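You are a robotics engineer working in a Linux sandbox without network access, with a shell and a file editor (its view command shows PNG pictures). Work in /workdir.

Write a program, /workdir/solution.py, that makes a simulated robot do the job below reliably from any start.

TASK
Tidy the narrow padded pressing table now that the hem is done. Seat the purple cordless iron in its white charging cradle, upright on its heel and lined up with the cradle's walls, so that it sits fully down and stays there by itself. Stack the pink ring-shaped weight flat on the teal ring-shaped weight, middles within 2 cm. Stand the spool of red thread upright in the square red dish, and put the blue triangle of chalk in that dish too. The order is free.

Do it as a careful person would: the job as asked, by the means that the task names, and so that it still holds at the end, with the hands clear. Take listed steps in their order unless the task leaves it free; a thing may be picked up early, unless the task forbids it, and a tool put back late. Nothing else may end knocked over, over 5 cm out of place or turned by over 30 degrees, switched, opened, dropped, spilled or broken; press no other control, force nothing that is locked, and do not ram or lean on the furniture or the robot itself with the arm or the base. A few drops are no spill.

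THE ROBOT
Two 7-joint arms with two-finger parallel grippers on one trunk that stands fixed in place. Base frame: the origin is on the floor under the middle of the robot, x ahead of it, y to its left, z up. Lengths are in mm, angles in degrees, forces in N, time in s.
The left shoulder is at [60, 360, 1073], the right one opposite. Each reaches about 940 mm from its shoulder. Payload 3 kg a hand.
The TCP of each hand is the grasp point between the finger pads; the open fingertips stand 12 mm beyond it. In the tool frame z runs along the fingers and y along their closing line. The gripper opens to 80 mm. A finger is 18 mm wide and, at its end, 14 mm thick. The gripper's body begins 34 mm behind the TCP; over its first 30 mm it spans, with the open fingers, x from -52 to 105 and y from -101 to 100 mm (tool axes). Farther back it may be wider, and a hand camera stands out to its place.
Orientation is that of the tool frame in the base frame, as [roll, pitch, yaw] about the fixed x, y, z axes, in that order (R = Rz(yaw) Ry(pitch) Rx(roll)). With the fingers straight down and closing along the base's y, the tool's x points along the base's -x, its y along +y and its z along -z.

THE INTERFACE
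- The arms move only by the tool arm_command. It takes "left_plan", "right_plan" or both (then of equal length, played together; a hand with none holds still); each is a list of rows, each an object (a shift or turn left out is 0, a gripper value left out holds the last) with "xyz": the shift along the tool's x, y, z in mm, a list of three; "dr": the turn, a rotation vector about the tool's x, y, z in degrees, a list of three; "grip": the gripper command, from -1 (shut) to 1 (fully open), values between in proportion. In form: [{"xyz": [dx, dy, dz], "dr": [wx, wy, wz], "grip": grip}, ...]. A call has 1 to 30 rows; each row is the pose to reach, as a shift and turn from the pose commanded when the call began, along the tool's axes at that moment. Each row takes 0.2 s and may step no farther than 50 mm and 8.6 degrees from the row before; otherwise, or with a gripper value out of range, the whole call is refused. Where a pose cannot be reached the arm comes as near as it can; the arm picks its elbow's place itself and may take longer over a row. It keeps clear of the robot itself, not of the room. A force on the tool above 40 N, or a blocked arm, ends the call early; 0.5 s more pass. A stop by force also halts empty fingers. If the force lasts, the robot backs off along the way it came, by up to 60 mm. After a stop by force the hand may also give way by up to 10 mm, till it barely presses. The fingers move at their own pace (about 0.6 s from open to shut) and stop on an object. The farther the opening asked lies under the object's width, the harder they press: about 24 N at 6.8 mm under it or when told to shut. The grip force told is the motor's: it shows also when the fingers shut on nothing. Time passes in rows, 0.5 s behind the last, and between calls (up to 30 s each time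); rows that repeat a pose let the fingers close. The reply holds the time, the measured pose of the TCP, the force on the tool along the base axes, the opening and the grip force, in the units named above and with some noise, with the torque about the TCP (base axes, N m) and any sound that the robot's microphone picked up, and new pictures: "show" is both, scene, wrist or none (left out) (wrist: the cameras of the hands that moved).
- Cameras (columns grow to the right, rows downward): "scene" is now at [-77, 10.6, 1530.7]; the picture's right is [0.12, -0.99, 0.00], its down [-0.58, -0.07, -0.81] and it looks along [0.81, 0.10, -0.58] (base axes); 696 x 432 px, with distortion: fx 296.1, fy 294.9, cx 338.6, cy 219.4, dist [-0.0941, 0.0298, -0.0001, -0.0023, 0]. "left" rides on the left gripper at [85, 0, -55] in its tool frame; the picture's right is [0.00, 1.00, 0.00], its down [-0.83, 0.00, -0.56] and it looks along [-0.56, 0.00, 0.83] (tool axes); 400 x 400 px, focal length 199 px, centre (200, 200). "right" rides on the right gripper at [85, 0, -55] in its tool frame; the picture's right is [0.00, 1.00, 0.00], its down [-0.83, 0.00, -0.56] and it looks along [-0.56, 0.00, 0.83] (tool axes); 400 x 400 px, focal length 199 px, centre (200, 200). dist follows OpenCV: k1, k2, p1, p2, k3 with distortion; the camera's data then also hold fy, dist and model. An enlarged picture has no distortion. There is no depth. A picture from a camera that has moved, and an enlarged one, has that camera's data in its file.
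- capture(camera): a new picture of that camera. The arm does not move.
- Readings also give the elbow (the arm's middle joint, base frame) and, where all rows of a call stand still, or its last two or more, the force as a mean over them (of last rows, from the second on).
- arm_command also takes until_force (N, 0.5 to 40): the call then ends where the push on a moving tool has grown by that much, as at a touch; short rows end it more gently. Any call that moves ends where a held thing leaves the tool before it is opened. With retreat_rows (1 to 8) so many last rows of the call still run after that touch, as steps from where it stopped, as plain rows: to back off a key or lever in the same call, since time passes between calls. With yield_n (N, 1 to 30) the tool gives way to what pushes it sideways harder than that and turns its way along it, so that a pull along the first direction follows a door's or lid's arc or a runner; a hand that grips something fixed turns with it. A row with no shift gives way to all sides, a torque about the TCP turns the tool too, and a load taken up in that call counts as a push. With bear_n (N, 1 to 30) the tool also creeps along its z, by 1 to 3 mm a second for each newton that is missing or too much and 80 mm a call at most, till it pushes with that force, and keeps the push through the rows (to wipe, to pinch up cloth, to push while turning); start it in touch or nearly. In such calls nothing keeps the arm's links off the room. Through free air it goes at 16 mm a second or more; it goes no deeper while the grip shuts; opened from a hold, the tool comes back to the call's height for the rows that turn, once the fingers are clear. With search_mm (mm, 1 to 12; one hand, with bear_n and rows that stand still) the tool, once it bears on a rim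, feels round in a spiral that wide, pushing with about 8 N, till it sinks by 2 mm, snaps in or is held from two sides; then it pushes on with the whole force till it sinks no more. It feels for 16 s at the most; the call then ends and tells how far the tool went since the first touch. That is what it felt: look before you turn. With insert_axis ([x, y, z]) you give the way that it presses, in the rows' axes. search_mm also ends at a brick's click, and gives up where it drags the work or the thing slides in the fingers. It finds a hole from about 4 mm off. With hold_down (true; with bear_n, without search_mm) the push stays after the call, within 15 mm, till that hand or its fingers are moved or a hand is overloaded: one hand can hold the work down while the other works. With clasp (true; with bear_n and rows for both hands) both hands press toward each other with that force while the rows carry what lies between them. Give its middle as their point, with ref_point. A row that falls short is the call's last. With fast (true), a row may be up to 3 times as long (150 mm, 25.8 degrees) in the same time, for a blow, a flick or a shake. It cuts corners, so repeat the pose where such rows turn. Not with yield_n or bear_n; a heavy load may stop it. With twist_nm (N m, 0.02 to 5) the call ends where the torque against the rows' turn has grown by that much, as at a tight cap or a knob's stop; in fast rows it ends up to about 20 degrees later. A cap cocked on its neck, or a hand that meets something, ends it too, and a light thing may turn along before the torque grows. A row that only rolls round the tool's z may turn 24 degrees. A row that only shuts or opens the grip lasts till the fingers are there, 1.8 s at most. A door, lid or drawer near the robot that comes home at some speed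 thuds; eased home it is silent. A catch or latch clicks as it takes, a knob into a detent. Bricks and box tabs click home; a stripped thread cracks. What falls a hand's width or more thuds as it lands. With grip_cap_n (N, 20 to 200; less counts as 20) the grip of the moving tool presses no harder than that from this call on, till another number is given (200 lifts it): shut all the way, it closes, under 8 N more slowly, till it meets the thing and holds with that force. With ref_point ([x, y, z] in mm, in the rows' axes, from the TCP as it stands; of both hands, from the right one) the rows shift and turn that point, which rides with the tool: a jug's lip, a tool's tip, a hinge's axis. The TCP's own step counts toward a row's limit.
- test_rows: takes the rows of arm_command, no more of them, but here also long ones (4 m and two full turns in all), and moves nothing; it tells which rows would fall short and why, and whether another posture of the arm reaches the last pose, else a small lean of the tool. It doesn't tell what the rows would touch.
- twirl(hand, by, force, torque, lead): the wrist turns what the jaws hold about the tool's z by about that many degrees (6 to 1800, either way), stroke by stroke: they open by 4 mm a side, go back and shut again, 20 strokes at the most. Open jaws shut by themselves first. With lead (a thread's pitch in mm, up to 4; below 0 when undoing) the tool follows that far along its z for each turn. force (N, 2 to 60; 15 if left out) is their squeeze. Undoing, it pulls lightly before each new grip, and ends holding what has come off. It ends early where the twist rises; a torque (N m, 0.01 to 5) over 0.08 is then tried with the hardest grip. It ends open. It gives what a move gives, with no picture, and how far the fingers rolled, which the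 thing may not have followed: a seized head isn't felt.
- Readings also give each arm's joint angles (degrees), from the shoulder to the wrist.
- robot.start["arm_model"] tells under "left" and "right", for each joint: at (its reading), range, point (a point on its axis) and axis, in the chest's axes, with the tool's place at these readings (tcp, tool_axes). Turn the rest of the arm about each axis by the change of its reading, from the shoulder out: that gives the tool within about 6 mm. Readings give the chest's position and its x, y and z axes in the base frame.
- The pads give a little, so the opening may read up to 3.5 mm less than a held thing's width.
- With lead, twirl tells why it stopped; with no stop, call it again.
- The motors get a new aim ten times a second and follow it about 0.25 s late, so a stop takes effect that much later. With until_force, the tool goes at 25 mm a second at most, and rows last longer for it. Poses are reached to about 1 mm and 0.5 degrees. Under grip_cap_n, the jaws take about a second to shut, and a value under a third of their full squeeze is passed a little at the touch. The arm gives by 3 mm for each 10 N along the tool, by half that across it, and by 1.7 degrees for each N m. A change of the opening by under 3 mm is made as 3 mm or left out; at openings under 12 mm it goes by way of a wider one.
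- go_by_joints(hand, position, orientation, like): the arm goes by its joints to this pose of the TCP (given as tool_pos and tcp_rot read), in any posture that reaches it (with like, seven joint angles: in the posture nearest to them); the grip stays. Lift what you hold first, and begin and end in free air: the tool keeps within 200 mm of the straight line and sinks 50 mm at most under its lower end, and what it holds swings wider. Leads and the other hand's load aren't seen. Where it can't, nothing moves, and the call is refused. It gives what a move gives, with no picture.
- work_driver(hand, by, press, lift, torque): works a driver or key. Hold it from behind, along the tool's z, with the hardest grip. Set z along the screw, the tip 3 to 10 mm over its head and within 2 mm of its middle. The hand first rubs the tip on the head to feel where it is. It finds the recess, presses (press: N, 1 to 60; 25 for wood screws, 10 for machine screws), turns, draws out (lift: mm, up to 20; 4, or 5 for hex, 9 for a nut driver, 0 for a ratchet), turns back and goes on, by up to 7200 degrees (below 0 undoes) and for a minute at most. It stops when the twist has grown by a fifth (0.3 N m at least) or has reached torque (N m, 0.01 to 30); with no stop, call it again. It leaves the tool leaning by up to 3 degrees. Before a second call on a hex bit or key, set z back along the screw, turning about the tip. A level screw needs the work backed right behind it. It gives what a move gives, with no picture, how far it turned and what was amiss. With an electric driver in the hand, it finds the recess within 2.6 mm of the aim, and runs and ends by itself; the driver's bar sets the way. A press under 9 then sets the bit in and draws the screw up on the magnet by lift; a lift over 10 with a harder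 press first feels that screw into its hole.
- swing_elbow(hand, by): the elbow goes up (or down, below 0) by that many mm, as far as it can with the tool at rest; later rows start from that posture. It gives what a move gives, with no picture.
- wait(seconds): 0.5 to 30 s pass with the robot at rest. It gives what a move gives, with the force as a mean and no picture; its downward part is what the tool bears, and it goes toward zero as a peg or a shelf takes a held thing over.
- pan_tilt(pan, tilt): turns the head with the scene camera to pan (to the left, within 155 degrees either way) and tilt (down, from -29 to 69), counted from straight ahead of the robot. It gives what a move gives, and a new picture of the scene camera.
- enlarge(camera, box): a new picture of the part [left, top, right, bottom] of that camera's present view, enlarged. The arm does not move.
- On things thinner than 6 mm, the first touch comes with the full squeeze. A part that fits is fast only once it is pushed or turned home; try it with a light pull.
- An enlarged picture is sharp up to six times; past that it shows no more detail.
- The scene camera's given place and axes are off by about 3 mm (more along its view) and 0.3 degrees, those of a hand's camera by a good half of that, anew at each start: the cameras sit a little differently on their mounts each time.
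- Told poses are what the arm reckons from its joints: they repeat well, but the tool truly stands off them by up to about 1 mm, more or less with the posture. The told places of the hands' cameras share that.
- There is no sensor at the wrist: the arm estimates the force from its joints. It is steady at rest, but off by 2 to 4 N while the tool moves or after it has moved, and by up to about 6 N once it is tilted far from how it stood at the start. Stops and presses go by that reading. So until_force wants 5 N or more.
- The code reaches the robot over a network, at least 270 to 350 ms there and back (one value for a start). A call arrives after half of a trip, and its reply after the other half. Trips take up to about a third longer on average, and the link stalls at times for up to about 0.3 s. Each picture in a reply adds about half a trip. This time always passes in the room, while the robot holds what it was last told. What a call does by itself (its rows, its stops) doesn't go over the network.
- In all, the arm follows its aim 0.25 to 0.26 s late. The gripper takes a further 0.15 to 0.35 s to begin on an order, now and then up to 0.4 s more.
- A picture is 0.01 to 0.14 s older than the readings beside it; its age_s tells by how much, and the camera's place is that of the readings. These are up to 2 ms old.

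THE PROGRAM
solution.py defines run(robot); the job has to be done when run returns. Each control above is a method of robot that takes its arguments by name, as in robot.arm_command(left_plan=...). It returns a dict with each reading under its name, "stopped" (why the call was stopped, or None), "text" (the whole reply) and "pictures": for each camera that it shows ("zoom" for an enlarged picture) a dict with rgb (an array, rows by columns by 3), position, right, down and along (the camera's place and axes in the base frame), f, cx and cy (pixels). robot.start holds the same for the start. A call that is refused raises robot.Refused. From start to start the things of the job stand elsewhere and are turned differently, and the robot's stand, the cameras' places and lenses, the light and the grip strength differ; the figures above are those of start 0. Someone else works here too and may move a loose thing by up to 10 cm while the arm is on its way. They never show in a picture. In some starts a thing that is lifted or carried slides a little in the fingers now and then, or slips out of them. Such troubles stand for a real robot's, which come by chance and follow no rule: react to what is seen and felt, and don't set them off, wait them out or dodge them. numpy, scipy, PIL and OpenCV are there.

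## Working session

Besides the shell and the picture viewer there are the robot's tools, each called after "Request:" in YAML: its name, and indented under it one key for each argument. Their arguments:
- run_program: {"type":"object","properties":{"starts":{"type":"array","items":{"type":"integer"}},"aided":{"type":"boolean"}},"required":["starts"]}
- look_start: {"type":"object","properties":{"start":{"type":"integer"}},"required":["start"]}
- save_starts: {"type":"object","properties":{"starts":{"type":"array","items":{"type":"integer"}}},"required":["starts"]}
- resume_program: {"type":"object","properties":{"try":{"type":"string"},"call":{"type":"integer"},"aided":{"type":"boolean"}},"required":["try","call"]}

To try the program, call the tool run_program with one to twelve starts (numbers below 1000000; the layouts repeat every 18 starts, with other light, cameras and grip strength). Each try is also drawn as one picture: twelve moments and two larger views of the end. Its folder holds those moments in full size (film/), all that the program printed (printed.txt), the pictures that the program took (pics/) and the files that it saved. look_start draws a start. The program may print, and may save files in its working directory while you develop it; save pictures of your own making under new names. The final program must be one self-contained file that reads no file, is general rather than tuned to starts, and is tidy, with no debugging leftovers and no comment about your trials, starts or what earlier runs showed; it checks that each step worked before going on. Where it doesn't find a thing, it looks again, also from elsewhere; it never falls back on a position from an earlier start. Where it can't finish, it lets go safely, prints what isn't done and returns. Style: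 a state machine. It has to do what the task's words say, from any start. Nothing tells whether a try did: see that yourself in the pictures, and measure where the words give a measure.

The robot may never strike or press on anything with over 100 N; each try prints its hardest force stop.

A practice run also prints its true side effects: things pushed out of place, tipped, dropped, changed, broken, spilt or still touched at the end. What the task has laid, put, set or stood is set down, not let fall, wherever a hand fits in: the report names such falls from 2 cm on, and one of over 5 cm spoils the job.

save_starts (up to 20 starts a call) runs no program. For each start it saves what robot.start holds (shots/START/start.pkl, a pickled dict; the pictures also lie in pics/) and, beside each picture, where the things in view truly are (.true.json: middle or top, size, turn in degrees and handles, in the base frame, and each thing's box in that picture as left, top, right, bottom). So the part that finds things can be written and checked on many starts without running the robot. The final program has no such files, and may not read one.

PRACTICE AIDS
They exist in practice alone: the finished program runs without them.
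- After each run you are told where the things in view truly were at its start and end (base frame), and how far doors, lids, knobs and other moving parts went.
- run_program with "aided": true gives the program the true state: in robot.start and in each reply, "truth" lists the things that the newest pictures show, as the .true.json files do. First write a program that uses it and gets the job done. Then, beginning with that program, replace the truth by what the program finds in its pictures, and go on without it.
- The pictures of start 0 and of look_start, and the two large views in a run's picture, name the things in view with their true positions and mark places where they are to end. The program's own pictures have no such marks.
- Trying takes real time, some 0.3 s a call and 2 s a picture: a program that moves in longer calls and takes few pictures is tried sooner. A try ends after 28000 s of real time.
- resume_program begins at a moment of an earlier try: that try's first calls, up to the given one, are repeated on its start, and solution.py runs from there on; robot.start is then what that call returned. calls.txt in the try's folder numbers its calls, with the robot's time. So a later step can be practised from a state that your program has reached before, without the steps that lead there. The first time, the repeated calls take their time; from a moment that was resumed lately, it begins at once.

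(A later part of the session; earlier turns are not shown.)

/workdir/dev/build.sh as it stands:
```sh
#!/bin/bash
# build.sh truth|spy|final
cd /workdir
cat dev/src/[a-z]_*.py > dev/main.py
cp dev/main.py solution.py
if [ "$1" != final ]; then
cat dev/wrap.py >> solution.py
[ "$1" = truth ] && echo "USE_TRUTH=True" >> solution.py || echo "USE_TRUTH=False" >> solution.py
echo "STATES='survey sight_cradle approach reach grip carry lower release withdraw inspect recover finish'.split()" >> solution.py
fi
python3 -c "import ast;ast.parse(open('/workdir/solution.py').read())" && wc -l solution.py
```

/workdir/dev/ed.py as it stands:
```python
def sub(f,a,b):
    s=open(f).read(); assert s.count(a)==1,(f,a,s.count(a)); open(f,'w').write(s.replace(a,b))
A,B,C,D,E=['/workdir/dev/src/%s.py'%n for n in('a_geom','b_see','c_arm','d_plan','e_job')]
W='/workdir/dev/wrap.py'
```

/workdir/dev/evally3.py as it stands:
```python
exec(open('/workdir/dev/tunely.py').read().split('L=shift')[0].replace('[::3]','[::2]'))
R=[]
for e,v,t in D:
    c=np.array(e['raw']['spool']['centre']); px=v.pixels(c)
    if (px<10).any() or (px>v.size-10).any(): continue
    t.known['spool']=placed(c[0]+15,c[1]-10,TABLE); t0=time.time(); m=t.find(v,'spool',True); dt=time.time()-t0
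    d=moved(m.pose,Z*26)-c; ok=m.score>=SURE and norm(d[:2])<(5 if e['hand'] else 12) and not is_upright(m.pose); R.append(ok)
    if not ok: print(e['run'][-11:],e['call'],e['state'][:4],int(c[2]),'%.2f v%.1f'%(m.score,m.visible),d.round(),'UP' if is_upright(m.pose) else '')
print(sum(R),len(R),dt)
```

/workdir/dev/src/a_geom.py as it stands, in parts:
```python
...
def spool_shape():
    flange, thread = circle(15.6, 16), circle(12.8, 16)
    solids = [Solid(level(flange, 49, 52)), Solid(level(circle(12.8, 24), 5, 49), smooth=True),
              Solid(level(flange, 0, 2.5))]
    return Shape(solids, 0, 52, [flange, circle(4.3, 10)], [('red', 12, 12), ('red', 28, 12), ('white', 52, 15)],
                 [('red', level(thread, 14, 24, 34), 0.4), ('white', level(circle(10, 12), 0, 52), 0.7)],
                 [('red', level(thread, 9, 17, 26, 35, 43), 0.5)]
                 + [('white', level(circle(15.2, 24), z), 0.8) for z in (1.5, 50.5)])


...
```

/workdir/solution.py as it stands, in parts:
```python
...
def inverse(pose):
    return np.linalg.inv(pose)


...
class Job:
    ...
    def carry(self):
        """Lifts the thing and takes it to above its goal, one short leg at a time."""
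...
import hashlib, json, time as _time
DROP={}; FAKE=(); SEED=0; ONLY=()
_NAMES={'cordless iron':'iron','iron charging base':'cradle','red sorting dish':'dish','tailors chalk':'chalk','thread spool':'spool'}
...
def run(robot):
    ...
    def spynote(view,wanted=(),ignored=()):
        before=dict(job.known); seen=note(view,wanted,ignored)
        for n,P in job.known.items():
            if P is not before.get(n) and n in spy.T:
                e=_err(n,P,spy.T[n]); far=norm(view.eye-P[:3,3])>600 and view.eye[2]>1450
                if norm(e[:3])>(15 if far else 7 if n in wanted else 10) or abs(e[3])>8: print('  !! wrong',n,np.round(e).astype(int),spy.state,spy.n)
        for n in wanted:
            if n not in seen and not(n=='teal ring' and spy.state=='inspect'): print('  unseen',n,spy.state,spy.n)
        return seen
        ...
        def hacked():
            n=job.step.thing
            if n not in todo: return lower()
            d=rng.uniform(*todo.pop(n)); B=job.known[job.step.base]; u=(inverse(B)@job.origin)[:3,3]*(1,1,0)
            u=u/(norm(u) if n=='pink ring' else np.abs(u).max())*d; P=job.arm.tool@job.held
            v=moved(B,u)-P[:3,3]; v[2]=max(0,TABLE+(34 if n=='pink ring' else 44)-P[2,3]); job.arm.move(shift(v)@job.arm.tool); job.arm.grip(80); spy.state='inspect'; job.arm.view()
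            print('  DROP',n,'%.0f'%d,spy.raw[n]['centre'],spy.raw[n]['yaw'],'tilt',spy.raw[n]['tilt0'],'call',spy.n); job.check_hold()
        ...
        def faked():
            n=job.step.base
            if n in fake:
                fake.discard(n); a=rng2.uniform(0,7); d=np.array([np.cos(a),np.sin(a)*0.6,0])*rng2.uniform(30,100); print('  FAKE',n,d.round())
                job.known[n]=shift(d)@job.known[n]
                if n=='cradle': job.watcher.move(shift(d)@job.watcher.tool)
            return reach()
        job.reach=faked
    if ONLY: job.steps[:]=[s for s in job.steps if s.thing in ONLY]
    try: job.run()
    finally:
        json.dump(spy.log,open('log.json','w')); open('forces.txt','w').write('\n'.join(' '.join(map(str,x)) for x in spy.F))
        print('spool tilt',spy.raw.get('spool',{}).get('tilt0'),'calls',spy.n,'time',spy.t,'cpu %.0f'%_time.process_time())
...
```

```bash
cd /workdir; export OMP_NUM_THREADS=1; python3 - <<'E'
exec(open('/workdir/dev/ed.py').read())
sub(B,'* KK','* 0.4')
sub(A,"z), 0.8) for z in (1.5, 50.5)","z), 0.7) for z in (1.5, 50.5)")
E
python3 dev/evally3.py; sed -n '/def grip(self):/,/def carry/p;/def release/,/def withdraw/p;/def recover/,/def finish/p' dev/src/e_job.py
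```

```text
024_start53 106 reco 919 0.46 v1.0 [-3. -7.  0.] 
024_start53 110 surv 919 0.34 v0.9 [ 2. -8. -5.] 
026_start53 205 surv 910 0.29 v1.0 [-3. -6.  0.] 
026_start55 102 reac 916 0.47 v1.0 [-0. -7. -2.] 
026_start55 118 reac 916 0.51 v1.0 [ 2. -6. -2.] 
026_start61 118 reac 921 0.47 v0.8 [ 6.  2. -7.] 
29_start203 203 reac 914 0.46 v1.0 [-0.  7.  0.] 
72 79 0.8812153339385986
    def grip(self):
        step, arm = self.step, self.arm
        if step.thing == 'iron':
            arm.grip(LOOSE)
            arm.move(self.known['iron'] @ self.grasp @ HOOK, 5)
        arm.grip(0)
        self.openings = [arm.width]
        self.origin = self.known.pop(step.thing)
        self.held = inverse(arm.tool) @ self.origin
        if step.thing != 'iron':   # the fingers push a light thing to their middle
            self.held[1, 3] = inverse(self.grasp)[1, 3]
        self.watch()
        return self.carry

    def carry(self):
    def release(self):
        """Opens the fingers no wider than there is room."""
        step, arm = self.step, self.arm
        self.table.put(step.thing, shift((arm.tool @ self.held - self.goal)[:3, 3] * (1, 1, 0)) @ self.goal, np.inf)
        self.held = None
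        arm.grip(min(arm.width + step.slack, step.opening))
        return self.withdraw

    def withdraw(self):
    def recover(self):
        """Puts back what the hand holds, or else sets it down where it is; an empty hand looks before it leaves."""
        arm = self.arm
        if arm is None:
            return self.survey
        if self.held is None:
            self.table.note(arm.view())
            return self.withdraw
        if self.holds_well() and not self.putting_back:
            self.putting_back, self.patience = True, 12
            self.watch()
            return self.carry
        arm.grip(0)
        self.goal = self.origin
        if arm.width > 2:
            arm.feel(shift(Z * (TABLE - 5 - (arm.tool @ self.held)[2, 3])) @ arm.tool, 2)
            self.goal = arm.tool @ self.held
        return self.release

    def finish(self):
```

```bash
cd /workdir; python3 - <<'E'
exec(open('/workdir/dev/ed.py').read())
sub(W,"DROP={};","DROP={}; AMISS={};")
sub(W,"    if ONLY:",'''    if AMISS:
        left=dict(AMISS); carry=job.carry
        def amiss():
            n=job.step.thing
            if n in left:
                left[n]-=1
                if left[n]==0: job.openings[0]+=10; print('  AMISS',n,spy.n)
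            return carry()
        job.carry=amiss
    if ONLY:''')
sub(W,"u=(inverse(B)@job.origin)[:3,3]*(1,1,0)\n","u=(inverse(B)@job.origin)[:3,3]*(1,1,0)\n            if d<34: u=rng.normal(size=3)*(1,1,0)\n")
sub(W,"if n not in seen and not(n=='teal ring' and spy.state=='inspect')","if n not in seen and not(n in('teal ring','dish') and spy.state in('inspect','grip','carry'))")
E
dev/build.sh spy; echo "DROP={'spool':(26,42)}; AMISS={'iron':1,'pink ring':2,'chalk':1}" >> solution.py
```

```text
1313 solution.py
```

Request:
run_program:
  starts: [203,204,209,210,211]
  aided: true

```text
start 203: the program ran to its end; ended at 591 s after 276 calls; force stops 0; side effects: none; picture: runs/030_start203/film.png
truly, at the start (base frame, mm): cordless iron middle [606.0, -5.0, 1022.0], turned -87.0 degrees; iron charging base top [799.0, 110.0, 927.0], turned -87.0 degrees; pattern weight middle [452.0, 153.0, 904.0], turned -160.0 degrees; pattern weight middle [665.0, 119.0, 904.0], turned 146.0 degrees; thread spool middle [503.0, -43.0, 923.0], turned 55.0 degrees; red sorting dish middle [408.0, 26.0, 909.0], turned 87.0 degrees; tailors chalk middle [346.0, 123.0, 901.0], turned -26.0 degrees; cordless iron heat dial middle [607.0, -20.0, 982.0], turned to 0.0 degrees (shut 0.0, open 180.0); thimble middle [339.0, -58.0, 909.0], turned -87.0 degrees; iron charging base middle [799.0, 110.0, 919.0], turned -87.0 degrees
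truly, at the end (base frame, mm): cordless iron middle [803.0, 108.0, 1052.0], turned -90.0 degrees; iron charging base top [799.0, 110.0, 927.0], turned -87.0 degrees; pattern weight middle [664.0, 118.0, 918.0], turned -158.0 degrees; pattern weight middle [665.0, 119.0, 904.0], turned 146.0 degrees; thread spool middle [416.0, -21.0, 927.0], turned -154.0 degrees; red sorting dish middle [413.0, -3.0, 909.0], turned 62.0 degrees; tailors chalk middle [404.0, 28.0, 905.0], turned -10.0 degrees; door magnet middle [850.0, -340.0, 1240.0], turned -87.0 degrees
truly, parts that move: cordless iron heat dial turns from 0 (shut) to 180 (open) degrees: 0 at the start, 0 to 0 on the way, 0 at the end; left leaf's pull-out prop slides from 0 (shut) to 160 (open) mm: 0 at the start, 0 to 0 on the way, 0 at the end; right leaf's pull-out prop slides from 0 (shut) to 160 (open) mm: 0 at the start, 0 to 0 on the way, 0 at the end; right table leaf turns from 0 (shut) to 90 (open) degrees: -0 at the start, -0 to -0 on the way, -0 at the end; left table leaf turns from 0 (shut) to 90 (open) degrees: -0 at the start, -0 to -0 on the way, -0 at the end; treadle top right drawer slides from 0 (shut) to 240 (open) mm: 0 at the start, 0 to 0 on the way, 0 at the end
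[0] 
  AMISS iron 23
amiss: no good hold on the iron (opening 54 mm)
  stop 26 recover stopped in row 30 (right hand): the force on the tool changed by as mu
[32] si ap9 rea gr19 ca rec rel wi in
[69] si ap41 rea gr50 ca ca ca ca lo60 rel wi in
  AMISS chalk 83
amiss: no good hold on the chalk (opening 37 mm)
  stop 86 recover stopped in row 21 (right hand): the force on the tool changed by as mu
  unseen chalk inspect 89
[89] ap73 rea gr81 ca rec rel wi in
  unseen chalk approach 94
approach: the hand does not see the chalk
  !! wrong chalk [-3  0  7  2] inspect 97
[97] ap91 rec wi in
  !! wrong chalk [-3  0  7  2] approach 101
[124] ap99 rea ap105 rea gr112 ca ca ca lo118 rel wi in
  ## in hand spool [43. -3. 51.] tilt 90 w 80 inspect 143
  ## moved chalk [398.0, 26.0, 905.0] -3.0 -> [395.0, 32.0, 905.0] -4.0 tilt 0 in inspect
  DROP spool 37 [398.0, -1.0, 916.0] 87.0 tilt 90 call 143
hacked: no good hold on the spool (opening 80 mm)
[147] ap126 rea gr134 ca ca ca rec rel wi in
  ## moved dish [408.0, 26.0, 909.0] 87.0 -> [413.0, -3.0, 909.0] 62.0 tilt 0 in grip
  ## moved chalk [395.0, 32.0, 905.0] -4.0 -> [404.0, 28.0, 905.0] -10.0 tilt 0 in grip
  !! hold spool [-5  0  7] tilt 88/90 grip 165
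  stop 166 carry stopped in row 3 (right hand): the held thing left the tool; the comma
amiss: no good hold on the spool (opening 27 mm)
  unseen spool inspect 170
[170] ap149 rea ap156 rea gr163 ca rec rel wi in
  unseen spool survey 173
  unseen spool survey 174
  unseen spool survey 175
  !! hold spool [-4 -1  5] tilt 90/90 grip 188
  !! hold spool [-9  0 10] tilt 90/90 carry 190
[202] ap178 rea gr186 ca ca ca ca ca lo196 rel wi in
approach: the right hand fell short of its aim
withdraw: the right hand fell short of its aim
[210] ap204 rec wi rec wi in
  ## in hand spool [-6. -0.  5.] tilt 82 w 30 carry 223
  ## in hand spool [-5. -0.  5.] tilt 82 w 30 carry 225
  ## in hand spool [-6.  0.  4.] tilt 1 w 30 carry 227
  ## in hand spool [-6. -0.  5.] tilt 0 w 30 lower 230
[233] ap212 rea gr219 ca ca ca ca lo227 rel wi in
  AMISS pink ring 247
amiss: no good hold on the pink ring (opening 59 mm)
  stop 250 recover stopped in row 20 (left hand): the force on the tool changed by as muc
[253] ap235 rea gr243 ca ca rec rel wi in
[274] ap255 rea gr262 ca ca ca lo268 rel wi in
All done.
spool tilt 0 calls 276 time 590.3 cpu 90

start 204: the program ran to its end; ended at 409 s after 200 calls; force stops 0; side effects: none; picture: runs/030_start204/film.png
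truly, at the start (base frame, mm): cordless iron middle [551.0, -21.0, 1022.0], turned -87.0 degrees; iron charging base top [746.0, 91.0, 927.0], turned -87.0 degrees; pattern weight middle [430.0, 152.0, 904.0], turned -153.0 degrees; pattern weight middle [616.0, 90.0, 904.0], turned 36.0 degrees; thread spool middle [471.0, 39.0, 923.0], turned -76.0 degrees; red sorting dish middle [289.0, 23.0, 909.0], turned 68.0 degrees; tailors chalk middle [270.0, 151.0, 901.0], turned -144.0 degrees; cordless iron heat dial middle [552.0, -36.0, 982.0], turned to 0.0 degrees (shut 0.0, open 180.0); door magnet middle [790.0, -359.0, 1240.0], turned -87.0 degrees; iron charging base middle [746.0, 91.0, 919.0], turned -87.0 degrees; thimble middle [283.0, -70.0, 909.0], turned -87.0 degrees
truly, at the end (base frame, mm): cordless iron middle [746.0, 87.0, 1052.0], turned -88.0 degrees; iron charging base top [746.0, 91.0, 927.0], turned -87.0 degrees; pattern weight middle [616.0, 91.0, 918.0], turned -155.0 degrees; pattern weight middle [616.0, 90.0, 904.0], turned 36.0 degrees; thread spool middle [313.0, 34.0, 927.0], turned -31.0 degrees; red sorting dish middle [289.0, 23.0, 909.0], turned 68.0 degrees; tailors chalk middle [278.0, 21.0, 905.0], turned -140.0 degrees; door magnet middle [790.0, -359.0, 1240.0], turned -87.0 degrees
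truly, parts that move: cordless iron heat dial turns from 0 (shut) to 180 (open) degrees: 0 at the start, 0 to 0 on the way, 0 at the end; left leaf's pull-out prop slides from 0 (shut) to 160 (open) mm: 0 at the start, 0 to 0 on the way, 0 at the end; right leaf's pull-out prop slides from 0 (shut) to 160 (open) mm: 0 at the start, 0 to 0 on the way, 0 at the end; left table leaf turns from 0 (shut) to 90 (open) degrees: -0 at the start, -0 to -0 on the way, -0 at the end; treadle top right drawer slides from 0 (shut) to 240 (open) mm: 0 at the start, 0 to 0 on the way, 0 at the end; right table leaf turns from 0 (shut) to 90 (open) degrees: -0 at the start, -0 to -0 on the way, -0 at the end
[0] 
  AMISS iron 23
amiss: no good hold on the iron (opening 54 mm)
  stop 26 recover stopped in row 30 (right hand): the force on the tool changed by as mu
[32] si ap9 rea gr19 ca rec rel wi in
[69] si ap41 rea gr50 ca ca ca ca lo60 rel wi in
  AMISS chalk 83
amiss: no good hold on the chalk (opening 36 mm)
  stop 86 recover stopped in row 25 (right hand): the force on the tool changed by as mu
[89] ap73 rea gr81 ca rec rel wi in
[111] ap91 rea gr99 ca ca ca lo105 rel wi in
  ## in hand spool [-32. -18.  57.] tilt 90 w 80 inspect 132
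  DROP spool 42 [370.0, 8.0, 910.0] -109.0 tilt 90 call 132
hacked: no good hold on the spool (opening 80 mm)
[136] ap113 rea gr121 ca ca ca ca rec rel wi in
[158] ap138 rea gr146 ca ca ca lo152 rel wi in
  AMISS pink ring 171
amiss: no good hold on the pink ring (opening 60 mm)
  stop 174 recover stopped in row 20 (left hand): the force on the tool changed by as muc
[177] ap160 rea gr167 ca ca rec rel wi in
[198] ap179 rea gr186 ca ca ca lo192 rel wi in
All done.
spool tilt 0 calls 200 time 408.5 cpu 48

start 209: the program ran to its end; ended at 563 s after 262 calls; force stops 0; side effects: none; picture: runs/030_start209/film.png
truly, at the start (base frame, mm): cordless iron middle [545.0, -9.0, 1022.0], turned -83.0 degrees; iron charging base top [732.0, 117.0, 927.0], turned -83.0 degrees; pattern weight middle [436.0, 73.0, 904.0], turned -174.0 degrees; pattern weight middle [547.0, 162.0, 904.0], turned -55.0 degrees; thread spool middle [448.0, -51.0, 923.0], turned 160.0 degrees; red sorting dish middle [343.0, 41.0, 909.0], turned -173.0 degrees; tailors chalk middle [352.0, 149.0, 901.0], turned -19.0 degrees; cordless iron heat dial middle [547.0, -24.0, 982.0], turned to 0.0 degrees (shut 0.0, open 180.0); door magnet middle [807.0, -330.0, 1240.0], turned -83.0 degrees; iron charging base middle [732.0, 117.0, 919.0], turned -83.0 degrees; thimble middle [281.0, -76.0, 909.0], turned -83.0 degrees
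truly, at the end (base frame, mm): cordless iron middle [731.0, 113.0, 1052.0], turned -85.0 degrees; iron charging base top [732.0, 117.0, 927.0], turned -83.0 degrees; pattern weight middle [539.0, 154.0, 918.0], turned -159.0 degrees; pattern weight middle [547.0, 162.0, 904.0], turned -55.0 degrees; thread spool middle [319.0, 58.0, 927.0], turned 36.0 degrees; red sorting dish middle [344.0, 41.0, 909.0], turned -173.0 degrees; tailors chalk middle [350.0, 34.0, 905.0], turned -22.0 degrees; door magnet middle [807.0, -330.0, 1240.0], turned -83.0 degrees
truly, parts that move: cordless iron heat dial turns from 0 (shut) to 180 (open) degrees: 0 at the start, 0 to 0 on the way, 0 at the end; left leaf's pull-out prop slides from 0 (shut) to 160 (open) mm: 0 at the start, 0 to 0 on the way, 0 at the end; right leaf's pull-out prop slides from 0 (shut) to 160 (open) mm: 0 at the start, 0 to 0 on the way, 0 at the end; left table leaf turns from 0 (shut) to 90 (open) degrees: -0 at the start, -0 to -0 on the way, -0 at the end; treadle top right drawer slides from 0 (shut) to 240 (open) mm: 0 at the start, 0 to 0 on the way, 0 at the end
[0] 
  AMISS iron 23
amiss: no good hold on the iron (opening 54 mm)
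  stop 26 recover stopped in row 30 (right hand): the force on the tool changed by as mu
[32] si ap9 rea gr19 ca rec rel wi in
[69] si ap41 rea gr50 ca ca ca ca lo60 rel wi in
  ## moved chalk [352.0, 149.0, 901.0] -19.0 -> [438.0, 134.0, 901.0] -17.0 tilt 0 in reach
  AMISS chalk 89
amiss: no good hold on the chalk (opening 37 mm)
  stop 92 recover stopped in row 25 (right hand): the force on the tool changed by as mu
[95] ap73 rea ap80 rea gr87 ca rec rel wi in
  stop 110 carry stopped in row 6 (left hand): the held thing left the tool; the comman
amiss: no good hold on the chalk (opening 26 mm)
[114] ap97 rea gr105 ca ca rec rel wi in
[136] ap116 rea gr124 ca ca ca lo130 rel wi in
  ## in hand spool [26. 28. 45.] tilt 90 w 80 inspect 157
  DROP spool 35 [354.0, 38.0, 922.0] -141.0 tilt 90 call 157
hacked: no good hold on the spool (opening 80 mm)
[161] ap138 rea gr146 ca ca ca ca rec rel wi in
  !! hold spool [-3  0  4] tilt 89/90 grip 173
  !! hold spool [-3  0  5] tilt 89/90 carry 175
  !! hold spool [-4 -1  4] tilt 90/90 carry 177
  !! hold spool [-3  1  5] tilt 90/90 lower 180
[183] ap163 rea gr171 ca ca ca lo177 rel wi in
approach: the right hand fell short of its aim
[189] ap185 rec wi in
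approach: the right hand fell short of its aim
[195] ap191 rec wi in
[217] ap197 rea gr205 ca ca ca lo211 rel wi in
  !! hold spool [ 1  0 -3] tilt 10/3 carry 232
  !! hold spool [ 2  0 -4] tilt 0/13 carry 234
  !! hold spool [ 2  0 -3] tilt 0/13 lower 237
[240] ap219 rea gr226 ca ca ca ca lo234 rel wi in
  AMISS pink ring 254
amiss: no good hold on the pink ring (opening 59 mm)
  stop 257 recover stopped in row 13 (left hand): the force on the tool changed by as muc
[260] ap242 rea gr250 ca ca rec rel wi in
All done.
spool tilt 0 calls 262 time 562.1 cpu 66

start 210: the program ran to its end; ended at 471 s after 233 calls; force stops 0; side effects: none; picture: runs/030_start210/film.png
truly, at the start (base frame, mm): cordless iron middle [550.0, -78.0, 1022.0], turned -94.0 degrees; iron charging base top [758.0, 10.0, 927.0], turned -94.0 degrees; pattern weight middle [429.0, 85.0, 904.0], turned -179.0 degrees; pattern weight middle [529.0, 33.0, 904.0], turned 19.0 degrees; thread spool middle [472.0, -44.0, 923.0], turned 73.0 degrees; red sorting dish middle [316.0, 3.0, 909.0], turned -94.0 degrees; tailors chalk middle [426.0, 7.0, 901.0], turned 84.0 degrees; door magnet middle [748.0, -442.0, 1240.0], turned -94.0 degrees; cordless iron heat dial middle [549.0, -93.0, 982.0], turned to 0.0 degrees (shut 0.0, open 180.0); iron charging base middle [758.0, 10.0, 919.0], turned -94.0 degrees
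truly, at the end (base frame, mm): cordless iron middle [758.0, 6.0, 1052.0], turned -95.0 degrees; iron charging base top [758.0, 10.0, 927.0], turned -94.0 degrees; pattern weight middle [529.0, 32.0, 918.0], turned -179.0 degrees; pattern weight middle [529.0, 33.0, 904.0], turned 19.0 degrees; thread spool middle [334.0, 19.0, 927.0], turned -24.0 degrees; red sorting dish middle [316.0, 3.0, 909.0], turned -94.0 degrees; tailors chalk middle [300.0, -2.0, 905.0], turned 114.0 degrees
truly, parts that move: cordless iron heat dial turns from 0 (shut) to 180 (open) degrees: 0 at the start, 0 to 0 on the way, 0 at the end; left leaf's pull-out prop slides from 0 (shut) to 160 (open) mm: 0 at the start, 0 to 0 on the way, 0 at the end; right leaf's pull-out prop slides from 0 (shut) to 160 (open) mm: 0 at the start, 0 to 0 on the way, 0 at the end; right table leaf turns from 0 (shut) to 90 (open) degrees: -0 at the start, -0 to -0 on the way, -0 at the end; left locker left door turns from 0 (shut) to 100 (open) degrees: 0 at the start, 0 to 0 on the way, 0 at the end; left table leaf turns from 0 (shut) to 90 (open) degrees: -0 at the start, -0 to -0 on the way, -0 at the end; treadle top right drawer slides from 0 (shut) to 240 (open) mm: 0 at the start, 0 to 0 on the way, 0 at the end
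[0] 
  AMISS iron 23
amiss: no good hold on the iron (opening 54 mm)
  stop 26 recover stopped in row 30 (right hand): the force on the tool changed by as mu
[32] si ap9 rea gr19 ca rec rel wi in
[69] si ap41 rea gr50 ca ca ca ca lo60 rel wi in
  AMISS chalk 83
amiss: no good hold on the chalk (opening 36 mm)
  stop 86 recover stopped in row 25 (left hand): the force on the tool changed by as muc
[89] ap73 rea gr81 ca rec rel wi in
[111] ap91 rea gr99 ca ca ca lo105 rel wi in
  ## in hand spool [ 2. 33. 53.] tilt 90 w 80 inspect 132
  DROP spool 32 [339.0, 1.0, 914.0] -1.0 tilt 90 call 132
hacked: no good hold on the spool (opening 80 mm)
[136] ap113 rea gr121 ca ca ca ca rec rel wi in
[168] ap138 rea ap147 rea gr154 ca ca ca ca lo162 rel wi in
approach: the right hand fell short of its aim
withdraw: the right hand fell short of its aim
withdraw: the right hand fell short of its aim
[178] ap170 rec wi rec wi rec wi in
approach: the right hand fell short of its aim
withdraw: the right hand fell short of its aim
withdraw: the right hand fell short of its aim
[188] ap180 rec wi rec wi rec wi in
[211] ap190 rea gr197 ca ca ca ca lo205 rel wi in
  AMISS pink ring 225
amiss: no good hold on the pink ring (opening 64 mm)
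  stop 228 recover stopped in row 13 (left hand): the force on the tool changed by as muc
[231] ap213 rea gr221 ca ca rec rel wi in
All done.
spool tilt 0 calls 233 time 470.0 cpu 59

start 211: the program ran to its end; ended at 456 s after 217 calls; force stops 0; side effects: none; picture: runs/030_start211/film.png
truly, at the start (base frame, mm): cordless iron middle [565.0, -133.0, 1022.0], turned -94.0 degrees; iron charging base top [772.0, -43.0, 927.0], turned -94.0 degrees; pattern weight middle [477.0, 28.0, 904.0], turned -87.0 degrees; pattern weight middle [612.0, 27.0, 904.0], turned 170.0 degrees; thread spool middle [464.0, -132.0, 923.0], turned -28.0 degrees; red sorting dish middle [330.0, -55.0, 909.0], turned -94.0 degrees; tailors chalk middle [489.0, -55.0, 901.0], turned -86.0 degrees; cordless iron heat dial middle [564.0, -148.0, 982.0], turned to 0.0 degrees (shut 0.0, open 180.0); door magnet middle [766.0, -496.0, 1240.0], turned -94.0 degrees; iron charging base middle [772.0, -43.0, 919.0], turned -94.0 degrees; thimble middle [294.0, -153.0, 909.0], turned -94.0 degrees
truly, at the end (base frame, mm): cordless iron middle [772.0, -46.0, 1052.0], turned -98.0 degrees; iron charging base top [772.0, -43.0, 927.0], turned -94.0 degrees; pattern weight middle [607.0, 27.0, 918.0], turned -86.0 degrees; pattern weight middle [612.0, 27.0, 904.0], turned 170.0 degrees; thread spool middle [308.0, -75.0, 927.0], turned -94.0 degrees; red sorting dish middle [330.0, -55.0, 909.0], turned -94.0 degrees; tailors chalk middle [344.0, -49.0, 905.0], turned -64.0 degrees; thimble middle [294.0, -153.0, 909.0], turned -94.0 degrees
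truly, parts that move: cordless iron heat dial turns from 0 (shut) to 180 (open) degrees: 0 at the start, 0 to 0 on the way, 0 at the end; left leaf's pull-out prop slides from 0 (shut) to 160 (open) mm: 0 at the start, 0 to 0 on the way, 0 at the end; right leaf's pull-out prop slides from 0 (shut) to 160 (open) mm: 0 at the start, 0 to 0 on the way, 0 at the end; left table leaf turns from 0 (shut) to 90 (open) degrees: -0 at the start, -0 to -0 on the way, -0 at the end; right table leaf turns from 0 (shut) to 90 (open) degrees: -0 at the start, -0 to -0 on the way, -0 at the end; left locker left door turns from 0 (shut) to 100 (open) degrees: 0 at the start, 0 to 0 on the way, 0 at the end; treadle top right drawer slides from 0 (shut) to 240 (open) mm: 0 at the start, 0 to 0 on the way, 0 at the end
[0] 
  AMISS iron 23
amiss: no good hold on the iron (opening 54 mm)
  stop 26 recover stopped in row 30 (right hand): the force on the tool changed by as mu
[32] si ap9 rea gr19 ca rec rel wi in
[69] si ap41 rea gr50 ca ca ca ca lo60 rel wi in
  AMISS chalk 83
amiss: no good hold on the chalk (opening 36 mm)
  stop 86 recover stopped in row 23 (left hand): the force on the tool changed by as muc
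[89] ap73 rea gr81 ca rec rel wi in
  ## moved chalk [489.0, -53.0, 901.0] -86.0 -> [438.0, -62.0, 901.0] -106.0 tilt 0 in reach
[117] ap91 rea ap98 rea gr105 ca ca ca lo111 rel wi in
  ## in hand spool [14. 31. 53.] tilt 90 w 80 inspect 137
  DROP spool 29 [307.0, -51.0, 914.0] 4.0 tilt 90 call 137
hacked: no good hold on the spool (opening 80 mm)
[141] ap119 rea gr126 ca ca ca ca rec rel wi in
  !! hold spool [-5  0  6] tilt 90/90 carry 155
  !! hold spool [-5  0  5] tilt 90/90 carry 157
  !! hold spool [-4  0  3] tilt 89/90 carry 161
  !! hold spool [-4  1  2] tilt 90/90 lower 166
[169] ap143 rea gr151 ca ca ca ca ca ca lo163 rel wi in
  !! hold spool [ 0  1 -2] tilt 81/90 carry 183
  !! hold spool [ 0  0 -1] tilt 42/50 carry 185
  !! hold spool [ 0  1 -2] tilt 2/11 carry 187
  !! hold spool [ 0  1 -2] tilt 0/9 carry 189
  !! hold spool [ 0  0 -2] tilt 0/9 lower 192
[195] ap171 rea gr179 ca ca ca ca ca lo189 rel wi in
  AMISS pink ring 209
amiss: no good hold on the pink ring (opening 64 mm)
  stop 212 recover stopped in row 13 (left hand): the force on the tool changed by as muc
[215] ap197 rea gr205 ca ca rec rel wi in
All done.
spool tilt 0 calls 217 time 454.8 cpu 56
```

```bash
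cd /workdir/dev; wc -l src/*; cat build.sh; cat src/e_job.py | sed -n 1,420p
```

```text
  258 src/a_geom.py
  218 src/b_see.py
  121 src/c_arm.py
  200 src/d_plan.py
  385 src/e_job.py
 1182 total
#!/bin/bash
# build.sh truth|spy|final
cd /workdir
cat dev/src/[a-z]_*.py > dev/main.py
cp dev/main.py solution.py
if [ "$1" != final ]; then
cat dev/wrap.py >> solution.py
[ "$1" = truth ] && echo "USE_TRUTH=True" >> solution.py || echo "USE_TRUTH=False" >> solution.py
echo "STATES='survey sight_cradle approach reach grip carry lower release withdraw inspect recover finish'.split()" >> solution.py
fi
python3 -c "import ast;ast.parse(open('/workdir/solution.py').read())" && wc -l solution.py
# ------------------------------------------------------------------ the job

ATTEMPTS = 9   # for each step


class Job:
    """A state machine: each state is a method that returns the next state."""

    def __init__(self, robot):
        self.robot = robot
        readings = dict(robot.start)
        self.arms = [Arm(robot, side, readings) for side in ('right', 'left')]
        self.steps = steps()
        self.table = Table(self.steps)
        self.known = self.table.known
        self.overview = None       # what the head sees when it is turned to the table
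        self.step = None
        self.arm = None            # the arm that does the step
        self.watcher = None        # the arm whose camera watches it
        self.watch_error = 0.0     # by which that camera misjudges places when it watches from the side
        self.grasp = None          # the tool's planned pose in the thing's frame
        self.held = None           # the held thing's pose in the tool frame
        self.openings = []         # of the fingers since they shut on it
        self.origin = None         # where it was picked up
        self.goal = None           # where it is to be set down
        self.putting_back = False
        self.patience = 0          # moves and corrections left for this attempt
        self.troubles = 0          # met in this attempt

    def run(self):
        state = self.survey
        while state:
            try:
                state = state()
            except (Trouble, self.robot.Refused) as trouble:
                print(f'{state.__name__}: {trouble}')
                self.troubles += 1
                state = self.recover if self.troubles < 6 else self.finish

    def spend(self, reason, amount=1):
        self.patience -= amount
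        if self.patience < 0:
            raise Trouble(reason)

    # -------------------------------------------------------------- moving empty hands

    def travel(self, arm, goal):
        """Goes straight to a pose, or else over the top of what stands in the way."""
        points = hand_points(arm.width)[::2]
        ends = np.vstack([moved(pose, points) for pose in (arm.tool, goal)])
        if clearance(swept(points, arm.tool, goal), self.known) < min(5, clearance(ends, self.known) - 1):
            arm.move(at_height(arm.tool, HIGH))
            arm.move(at_height(goal, HIGH))
        arm.move(goal)

    def park(self):
        """Takes both hands out of the way."""
        for arm in self.arms:
            if arm.posture == 'level':
                arm.move(shift(X * min(0, (arm.home - arm.tool)[0, 3])) @ at_height(arm.tool, HIGH))
                arm.swing(arm.home, 'down')
            elif norm((arm.home - arm.tool)[:3, 3]) > 10:
                self.travel(arm, arm.home)

    # -------------------------------------------------------------- looking

    def scene_view(self, zone):
        points = [corners(zone)] + [moved(pose, Z * SHAPES[name].top) for name, pose in self.known.items()
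                                    if zone[0][0] < pose[0, 3] < zone[0][1]]
        return View(zoomed(self.robot, 'scene', self.overview, np.vstack(points)))

    def views(self, name):
        """Views in which a thing may show, from the handiest on."""
        (x0, x1), (y0, y1) = ZONE
        zones = [around(self.known[name], 130)] if name in self.known else []
        zones += [((x, x + 420), (y0 + 60, y1 - 60)) for x in (x1 - 420, x0)]
        for zone in zones:
            yield self.scene_view(zone)
        for arm in self.arms[::-1]:
            for zone in zones:
                x, y = np.mean(zone, 1)
                arm.move(placed(np.clip(x - 40, 400, 600), y + 60 * arm.sign, 1235) @ DOWN)
                yield arm.view(corners(zone))
            self.park()

    def seek(self, name):
        """Looks for a thing from ever new places; returns all that was seen on the way."""
        seen = set()
        for view in self.views(name):
            seen |= self.table.note(view)
            if name in seen or name in self.table.note(view, [name]):
                seen.add(name)
                break
        else:
            self.known.pop(name, None)
        self.park()
        return seen

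    def work_view(self):
        """The watcher's view of the work."""
        if self.watcher is self.arm:
            return self.arm.view()
        iron = self.known['iron'] if self.held is None else self.arm.tool @ self.held
        outline = moved(iron, SHAPES['iron'].points * (1, 1.6, 1.1) - Z * 15)
        view = self.watcher.view(np.vstack([outline, corners(around(self.known['cradle'], 80))]), self.watch_error)
        view.screens.append((self.arm.tool, hand_solids(self.arm.width)))
        return view

    def holds_well(self):
        low, high = self.step.widths
        return max(low, self.openings[0] - 5.5) <= self.arm.width <= high

    def check_hold(self):
        self.openings.append(self.arm.width)
        if not self.holds_well():
            raise Trouble(f'no good hold on the {self.step.thing} (opening {self.arm.width:.0f} mm)')

    def refit_hold(self, view, shifts, axis):
        """Fits the held thing anew, free to slide along some of the tool's axes and to turn about one."""
        tool, shape = self.arm.tool, SHAPES[self.step.thing]
        screens = self.table.screens(self.step.thing)
        twists = [(way, 0 * way) for way in shifts] + [(np.cross(np.radians(axis), self.held[:3, 3]), axis)]
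        freedom, last = (np.array(twists) @ tool[:3, :3].T).reshape(-1, 6), tool @ self.held
        matches = [view.fit(shape, [tool @ turn(axis * angle) @ self.held], screens, freedom) for angle in (0, -8, 8)]
        match = max(matches, key=lambda match: match.score - 0.005 * norm((match.pose - last)[:3, 3]))
        if match.score >= max(SURE - 0.1, view.judge(shape, last, screens).score + 0.03):
            self.held = inverse(tool) @ match.pose

    def measure_hold(self):
        """Follows the held thing where it has slid or swung between the pads. Returns the view of the work."""
        self.check_hold()
        if self.watcher is not self.arm and np.ptp(self.openings) > 0.5:
            self.refit_hold(self.arm.view(), [X], Z)   # a lean that spreads the fingers shows only along them
        view = self.work_view()
        self.refit_hold(view, [X, Z], Y)
        return view

    def watch(self, wanted=()):
        """Checks the hold and plans the goal anew from what is seen. Tells whether the thing's base shows."""
        step, view = self.step, self.measure_hold()
        view.screens.append((self.arm.tool @ self.held, SHAPES[step.thing].solids))
        shows = any(step.base in self.table.note(view, names, [step.thing]) for names in (wanted, [step.base]))
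        self.plan_goal()
        return shows

    # -------------------------------------------------------------- choosing poses

    def awkwardness(self, tool):
        """Grows as the wrist turns from the favoured heading or the arm stretches; infinite beyond their range."""
        if self.step.thing == 'iron':
            return abs(heading(tool[:3, 2])) / 10 if tool[0, 2] > 0 else np.inf
        yaw = heading(-tool[:3, 0])
        if not -110 < yaw - heading((tool - self.arm.shoulder)[:3, 3]) < 140:
            return np.inf
        favoured = (-50, 0, 0, 50)[self.step.attempts % 4]   # later attempts come from other sides
        return abs(yaw - favoured) / 25 + max(0.0, apart(self.arm.shoulder, backed(tool, 210)) - 670)

    def rating(self, tool, opening, without=()):
        """The room that the hand has in a pose, less the effort of getting there; -inf where it does not fit."""
        effort = self.awkwardness(tool) + 0.03 * norm(rotvec(inverse(self.arm.tool) @ tool))
        room = clearance(moved(tool, hand_points(opening)), self.known, without) if effort < np.inf else 0
        return min(room, 14) - effort if room > 0.5 else -np.inf

    def plan_grasp(self):
        """Chooses among the deepest grasps that fit. Returns the tool's pose for it."""
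        step, pose = self.step, self.known[self.step.thing]
        self.grasp = best(grasps(step.thing, pose),
                          lambda grasp: self.rating(pose @ grasp, step.opening, [step.thing]) - 7 * (pose @ grasp)[2, 3])
        return pose @ self.grasp

    def plan_goal(self):
        def rating(goal):
            tool = goal @ inverse(self.held)
            return self.rating(tool, self.arm.width + 7) if is_near(self.arm.tool, tool, np.inf, 120) else -np.inf

        if self.putting_back:
            self.goal = self.origin
        elif abs(self.held[1, 2]) > 0.7:   # a spool held by its ends is laid on a cleared place, to be taken aslant
            places = [pose @ turn(Z * yaw) @ LYING for pose in self.table.firsts.values() for yaw in range(0, 360, 20)]
            self.goal = best(places, lambda goal: rating(goal) + 3 * self.rating(goal @ SLANT, self.step.opening))
        else:
            self.goal = best(goals(self.step, self.known), rating)

    def hover_height(self, start, end):
        """The least height of the tool at which hand and load pass over all that lies on their way."""
        points = np.vstack([hand_points(self.arm.width)[::2], moved(self.held, SHAPES[self.step.thing].points)])
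        for height in np.arange(max(start[2, 3], end[2, 3] + 20), end[2, 3] + 130, 5):
            path = swept(points, at_height(start, height), at_height(end, height))
            if clearance(path[path[:, 2] < TABLE + 75], self.known) > 14 and clearance(path, self.known) > 0:
                return height
        raise Trouble('the way is blocked')

    # -------------------------------------------------------------- states

    def survey(self):
        """Looks the table over with the hands out of the way, and takes up the first step that is not done."""
        self.park()
        self.overview = self.overview or View(self.robot.pan_tilt(pan=0, tilt=45)['pictures']['scene'])
        seen = self.table.note(self.scene_view(ZONE))
        for step in self.steps:
            if step.attempts >= ATTEMPTS:
                continue
            for name in (step.thing, step.base):
                if name not in seen and not (step.thing in seen and is_done(step, self.known)):
                    seen |= self.seek(name)
            if is_done(step, self.known):
                continue
            if step.thing in seen and step.base in seen:
                return self.begin(step)
            print(f'survey: cannot see the {step.base if step.thing in seen else step.thing}')
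            step.attempts += 3
        return self.finish

    def begin(self, step):
        step.attempts += 1
        self.step, self.patience, self.troubles, self.putting_back = step, 24, 0, False
        if step.thing == 'iron':
            self.arm, self.watcher = self.arms
            return self.sight_cradle
        places = [self.known[step.thing], self.known[step.base]]
        strains = {arm: max(abs(apart(arm.shoulder, place) - 520) for place in places) for arm in self.arms}
        handier, other = sorted(strains, key=strains.get)
        self.arm = self.watcher = other if 5 <= step.attempts <= 7 and strains[other] < 240 else handier
        return self.approach

    def sight_cradle(self):
        """The iron will fill the view of the hand that holds it, so the other hand watches from the side.

        Both measure the cradle first, each across its own line of sight."""
        arm, watcher = self.arm, self.watcher
        x, y = self.known['cradle'][:2, 3]
        watcher.move(placed(x - 70, y + 225, TABLE + 245, -90) @ turn(Y * -48) @ DOWN)
        start = backed(self.plan_grasp(), 150)
        beside = (inverse(start) @ self.known['cradle'])[1, 3]
        arm.swing(shift(Z * 120) @ start, 'level')
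        arm.move(shift(Z * 50) @ start @ shift((0, beside, 30)))
        sights = [self.known['cradle']]   # the head's, then those of the hands that make it out
        for hand in (arm, watcher):
            if 'cradle' in self.table.note(hand.view(corners(around(sights[-1], 110))), ['cradle']):
                sights.append(self.known['cradle'])
        if len(sights) < 2 or abs(sights[-1][1, 3] - sights[-2][1, 3]) > 10 or apart(*sights[-2:]) > 22:
            raise Trouble('no two cameras agree on where the cradle is')
        self.watch_error = Y * (sights[-1][1, 3] - sights[1][1, 3])
        self.known['cradle'] = shift(-self.watch_error) @ sights[-1]
        return self.approach

    def approach(self):
        """Brings the open hand before the thing and looks whether it is where it was."""
        step = self.step
        tool = self.plan_grasp()
        self.travel(self.arm, backed(tool, step.stops[0]))
        rating = self.rating(tool, step.opening, [step.thing])
        if abs(self.arm.width - step.opening) > 2:
            self.arm.grip(step.opening)
        if step.thing not in self.table.note(self.arm.view(), [step.thing]):
            raise Trouble(f'the hand does not see the {step.thing}')
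        if is_done(step, self.known):
            return self.survey
        aim = self.known[step.thing] @ self.grasp
        if is_near(tool, aim, 15, 15) and self.rating(aim, step.opening, [step.thing]) > rating - 3:
            return self.reach
        self.spend(f'the {step.thing} does not keep its place', 2)
        return self.approach

    def reach(self):
        """Closes in stop by stop; backs out if the thing has moved or the hand meets something."""
        step, arm = self.step, self.arm
        arm.move(backed(self.known[step.thing] @ self.grasp, step.stops[0]))
        for distance in step.stops[1:]:
            tool = self.known[step.thing] @ self.grasp
            blocked = arm.feel(backed(tool, distance), 4)
            if self.watcher is arm:   # closing on nothing does no harm, so the thing need not show between the fingers
                self.table.note(arm.view(), [step.thing])
            else:
                blocked |= not any(step.thing in self.table.note(look()) for look in (self.work_view, arm.view))
            if blocked or not is_near(tool, self.known[step.thing] @ self.grasp, 5, 10):
                arm.move(backed(arm.tool, step.stops[0] - distance), 25)
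                self.spend(f'the hand cannot get round the {step.thing}', 3)
                return self.approach
        return self.grip

    def grip(self):
        step, arm = self.step, self.arm
        if step.thing == 'iron':
            arm.grip(LOOSE)
            arm.move(self.known['iron'] @ self.grasp @ HOOK, 5)
        arm.grip(0)
        self.openings = [arm.width]
        self.origin = self.known.pop(step.thing)
        self.held = inverse(arm.tool) @ self.origin
        if step.thing != 'iron':   # the fingers push a light thing to their middle
            self.held[1, 3] = inverse(self.grasp)[1, 3]
        self.watch()
        return self.carry

    def carry(self):
        """Lifts the thing and takes it to above its goal, one short leg at a time."""
        arm = self.arm
        start, end = arm.tool, self.goal @ inverse(self.held)
        height = self.hover_height(start, end)
        lifted, above = at_height(start, height), at_height(end, height)
        if is_near(start, above, 3, 4):
            return self.lower
        self.spend(f'the {self.step.thing} does not get to its place')
        leg = lifted if height > start[2, 3] + 3 else between(start, above, 130 / max(130, apart(start, above)))
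        try:
            arm.move(leg, 25)
        finally:
            self.check_hold()
        self.watch()
        return self.carry

    def lower(self):
        """Sets the thing down by touch and makes sure that it has come to rest where it should."""
        arm = self.arm
        end = self.goal @ inverse(self.held)
        above = at_height(end, arm.tool[2, 3])
        arm.move(above, 10)
        touched = arm.feel(shift(-Z * 8) @ end, 1.5)
        self.measure_hold()
        if touched and abs((arm.tool @ self.held - self.goal)[2, 3]) < 7:
            return self.release
        self.step.misses += 1
        arm.move(above, 15)
        self.spend(f'the {self.step.thing} does not go down in its place', 3)
        if not self.watch([self.step.base]) and not touched:
            raise Trouble(f'the {self.step.base} is no longer in its place')
        return self.carry

    def release(self):
        """Opens the fingers no wider than there is room."""
        step, arm = self.step, self.arm
        self.table.put(step.thing, shift((arm.tool @ self.held - self.goal)[:3, 3] * (1, 1, 0)) @ self.goal, np.inf)
        self.held = None
        arm.grip(min(arm.width + step.slack, step.opening))
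        return self.withdraw

    def withdraw(self):
        """Draws the hand clear of the thing: straight up, or out of the iron's loop the way it went in."""
        step, arm = self.step, self.arm
        if arm.posture == 'down':
            arm.move(shift(Z * max(0, TABLE + 125 - arm.tool[2, 3])) @ arm.tool, 20)
        elif apart(arm.tool, self.known['iron']) < 90:
            entry = backed(self.known['iron'] @ self.grasp, 3)
            if arm.tool[2, 3] > entry[2, 3] + 12 and apart(arm.tool, entry) < 20:
                arm.creep(entry, 25)   # downward, which only presses the iron onto its heel
            arm.grip(step.opening)
            arm.creep(backed(entry, 50), 2 * TOUCH)
            arm.move(backed(entry, step.stops[0]), 20)
        return self.inspect

    def inspect(self):
        """Measures from close by how the thing has come to rest."""
        step, view = self.step, self.arm.view()
        self.table.note(view, [step.thing, step.base])
        if step.thing == 'iron':
            self.table.note_lean(view, 'iron')
        return self.survey

    def recover(self):
        """Puts back what the hand holds, or else sets it down where it is; an empty hand looks before it leaves."""
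        arm = self.arm
        if arm is None:
            return self.survey
        if self.held is None:
            self.table.note(arm.view())
            return self.withdraw
        if self.holds_well() and not self.putting_back:
            self.putting_back, self.patience = True, 12
            self.watch()
            return self.carry
        arm.grip(0)
        self.goal = self.origin
        if arm.width > 2:
            arm.feel(shift(Z * (TABLE - 5 - (arm.tool @ self.held)[2, 3])) @ arm.tool, 2)
            self.goal = arm.tool @ self.held
        return self.release

    def finish(self):
        undone = [step.words for step in self.steps if not is_done(step, self.known)]
        print('Not done: ' + '; '.join(undone) if undone else 'All done.')


def run(robot):
    Job(robot).run()
```

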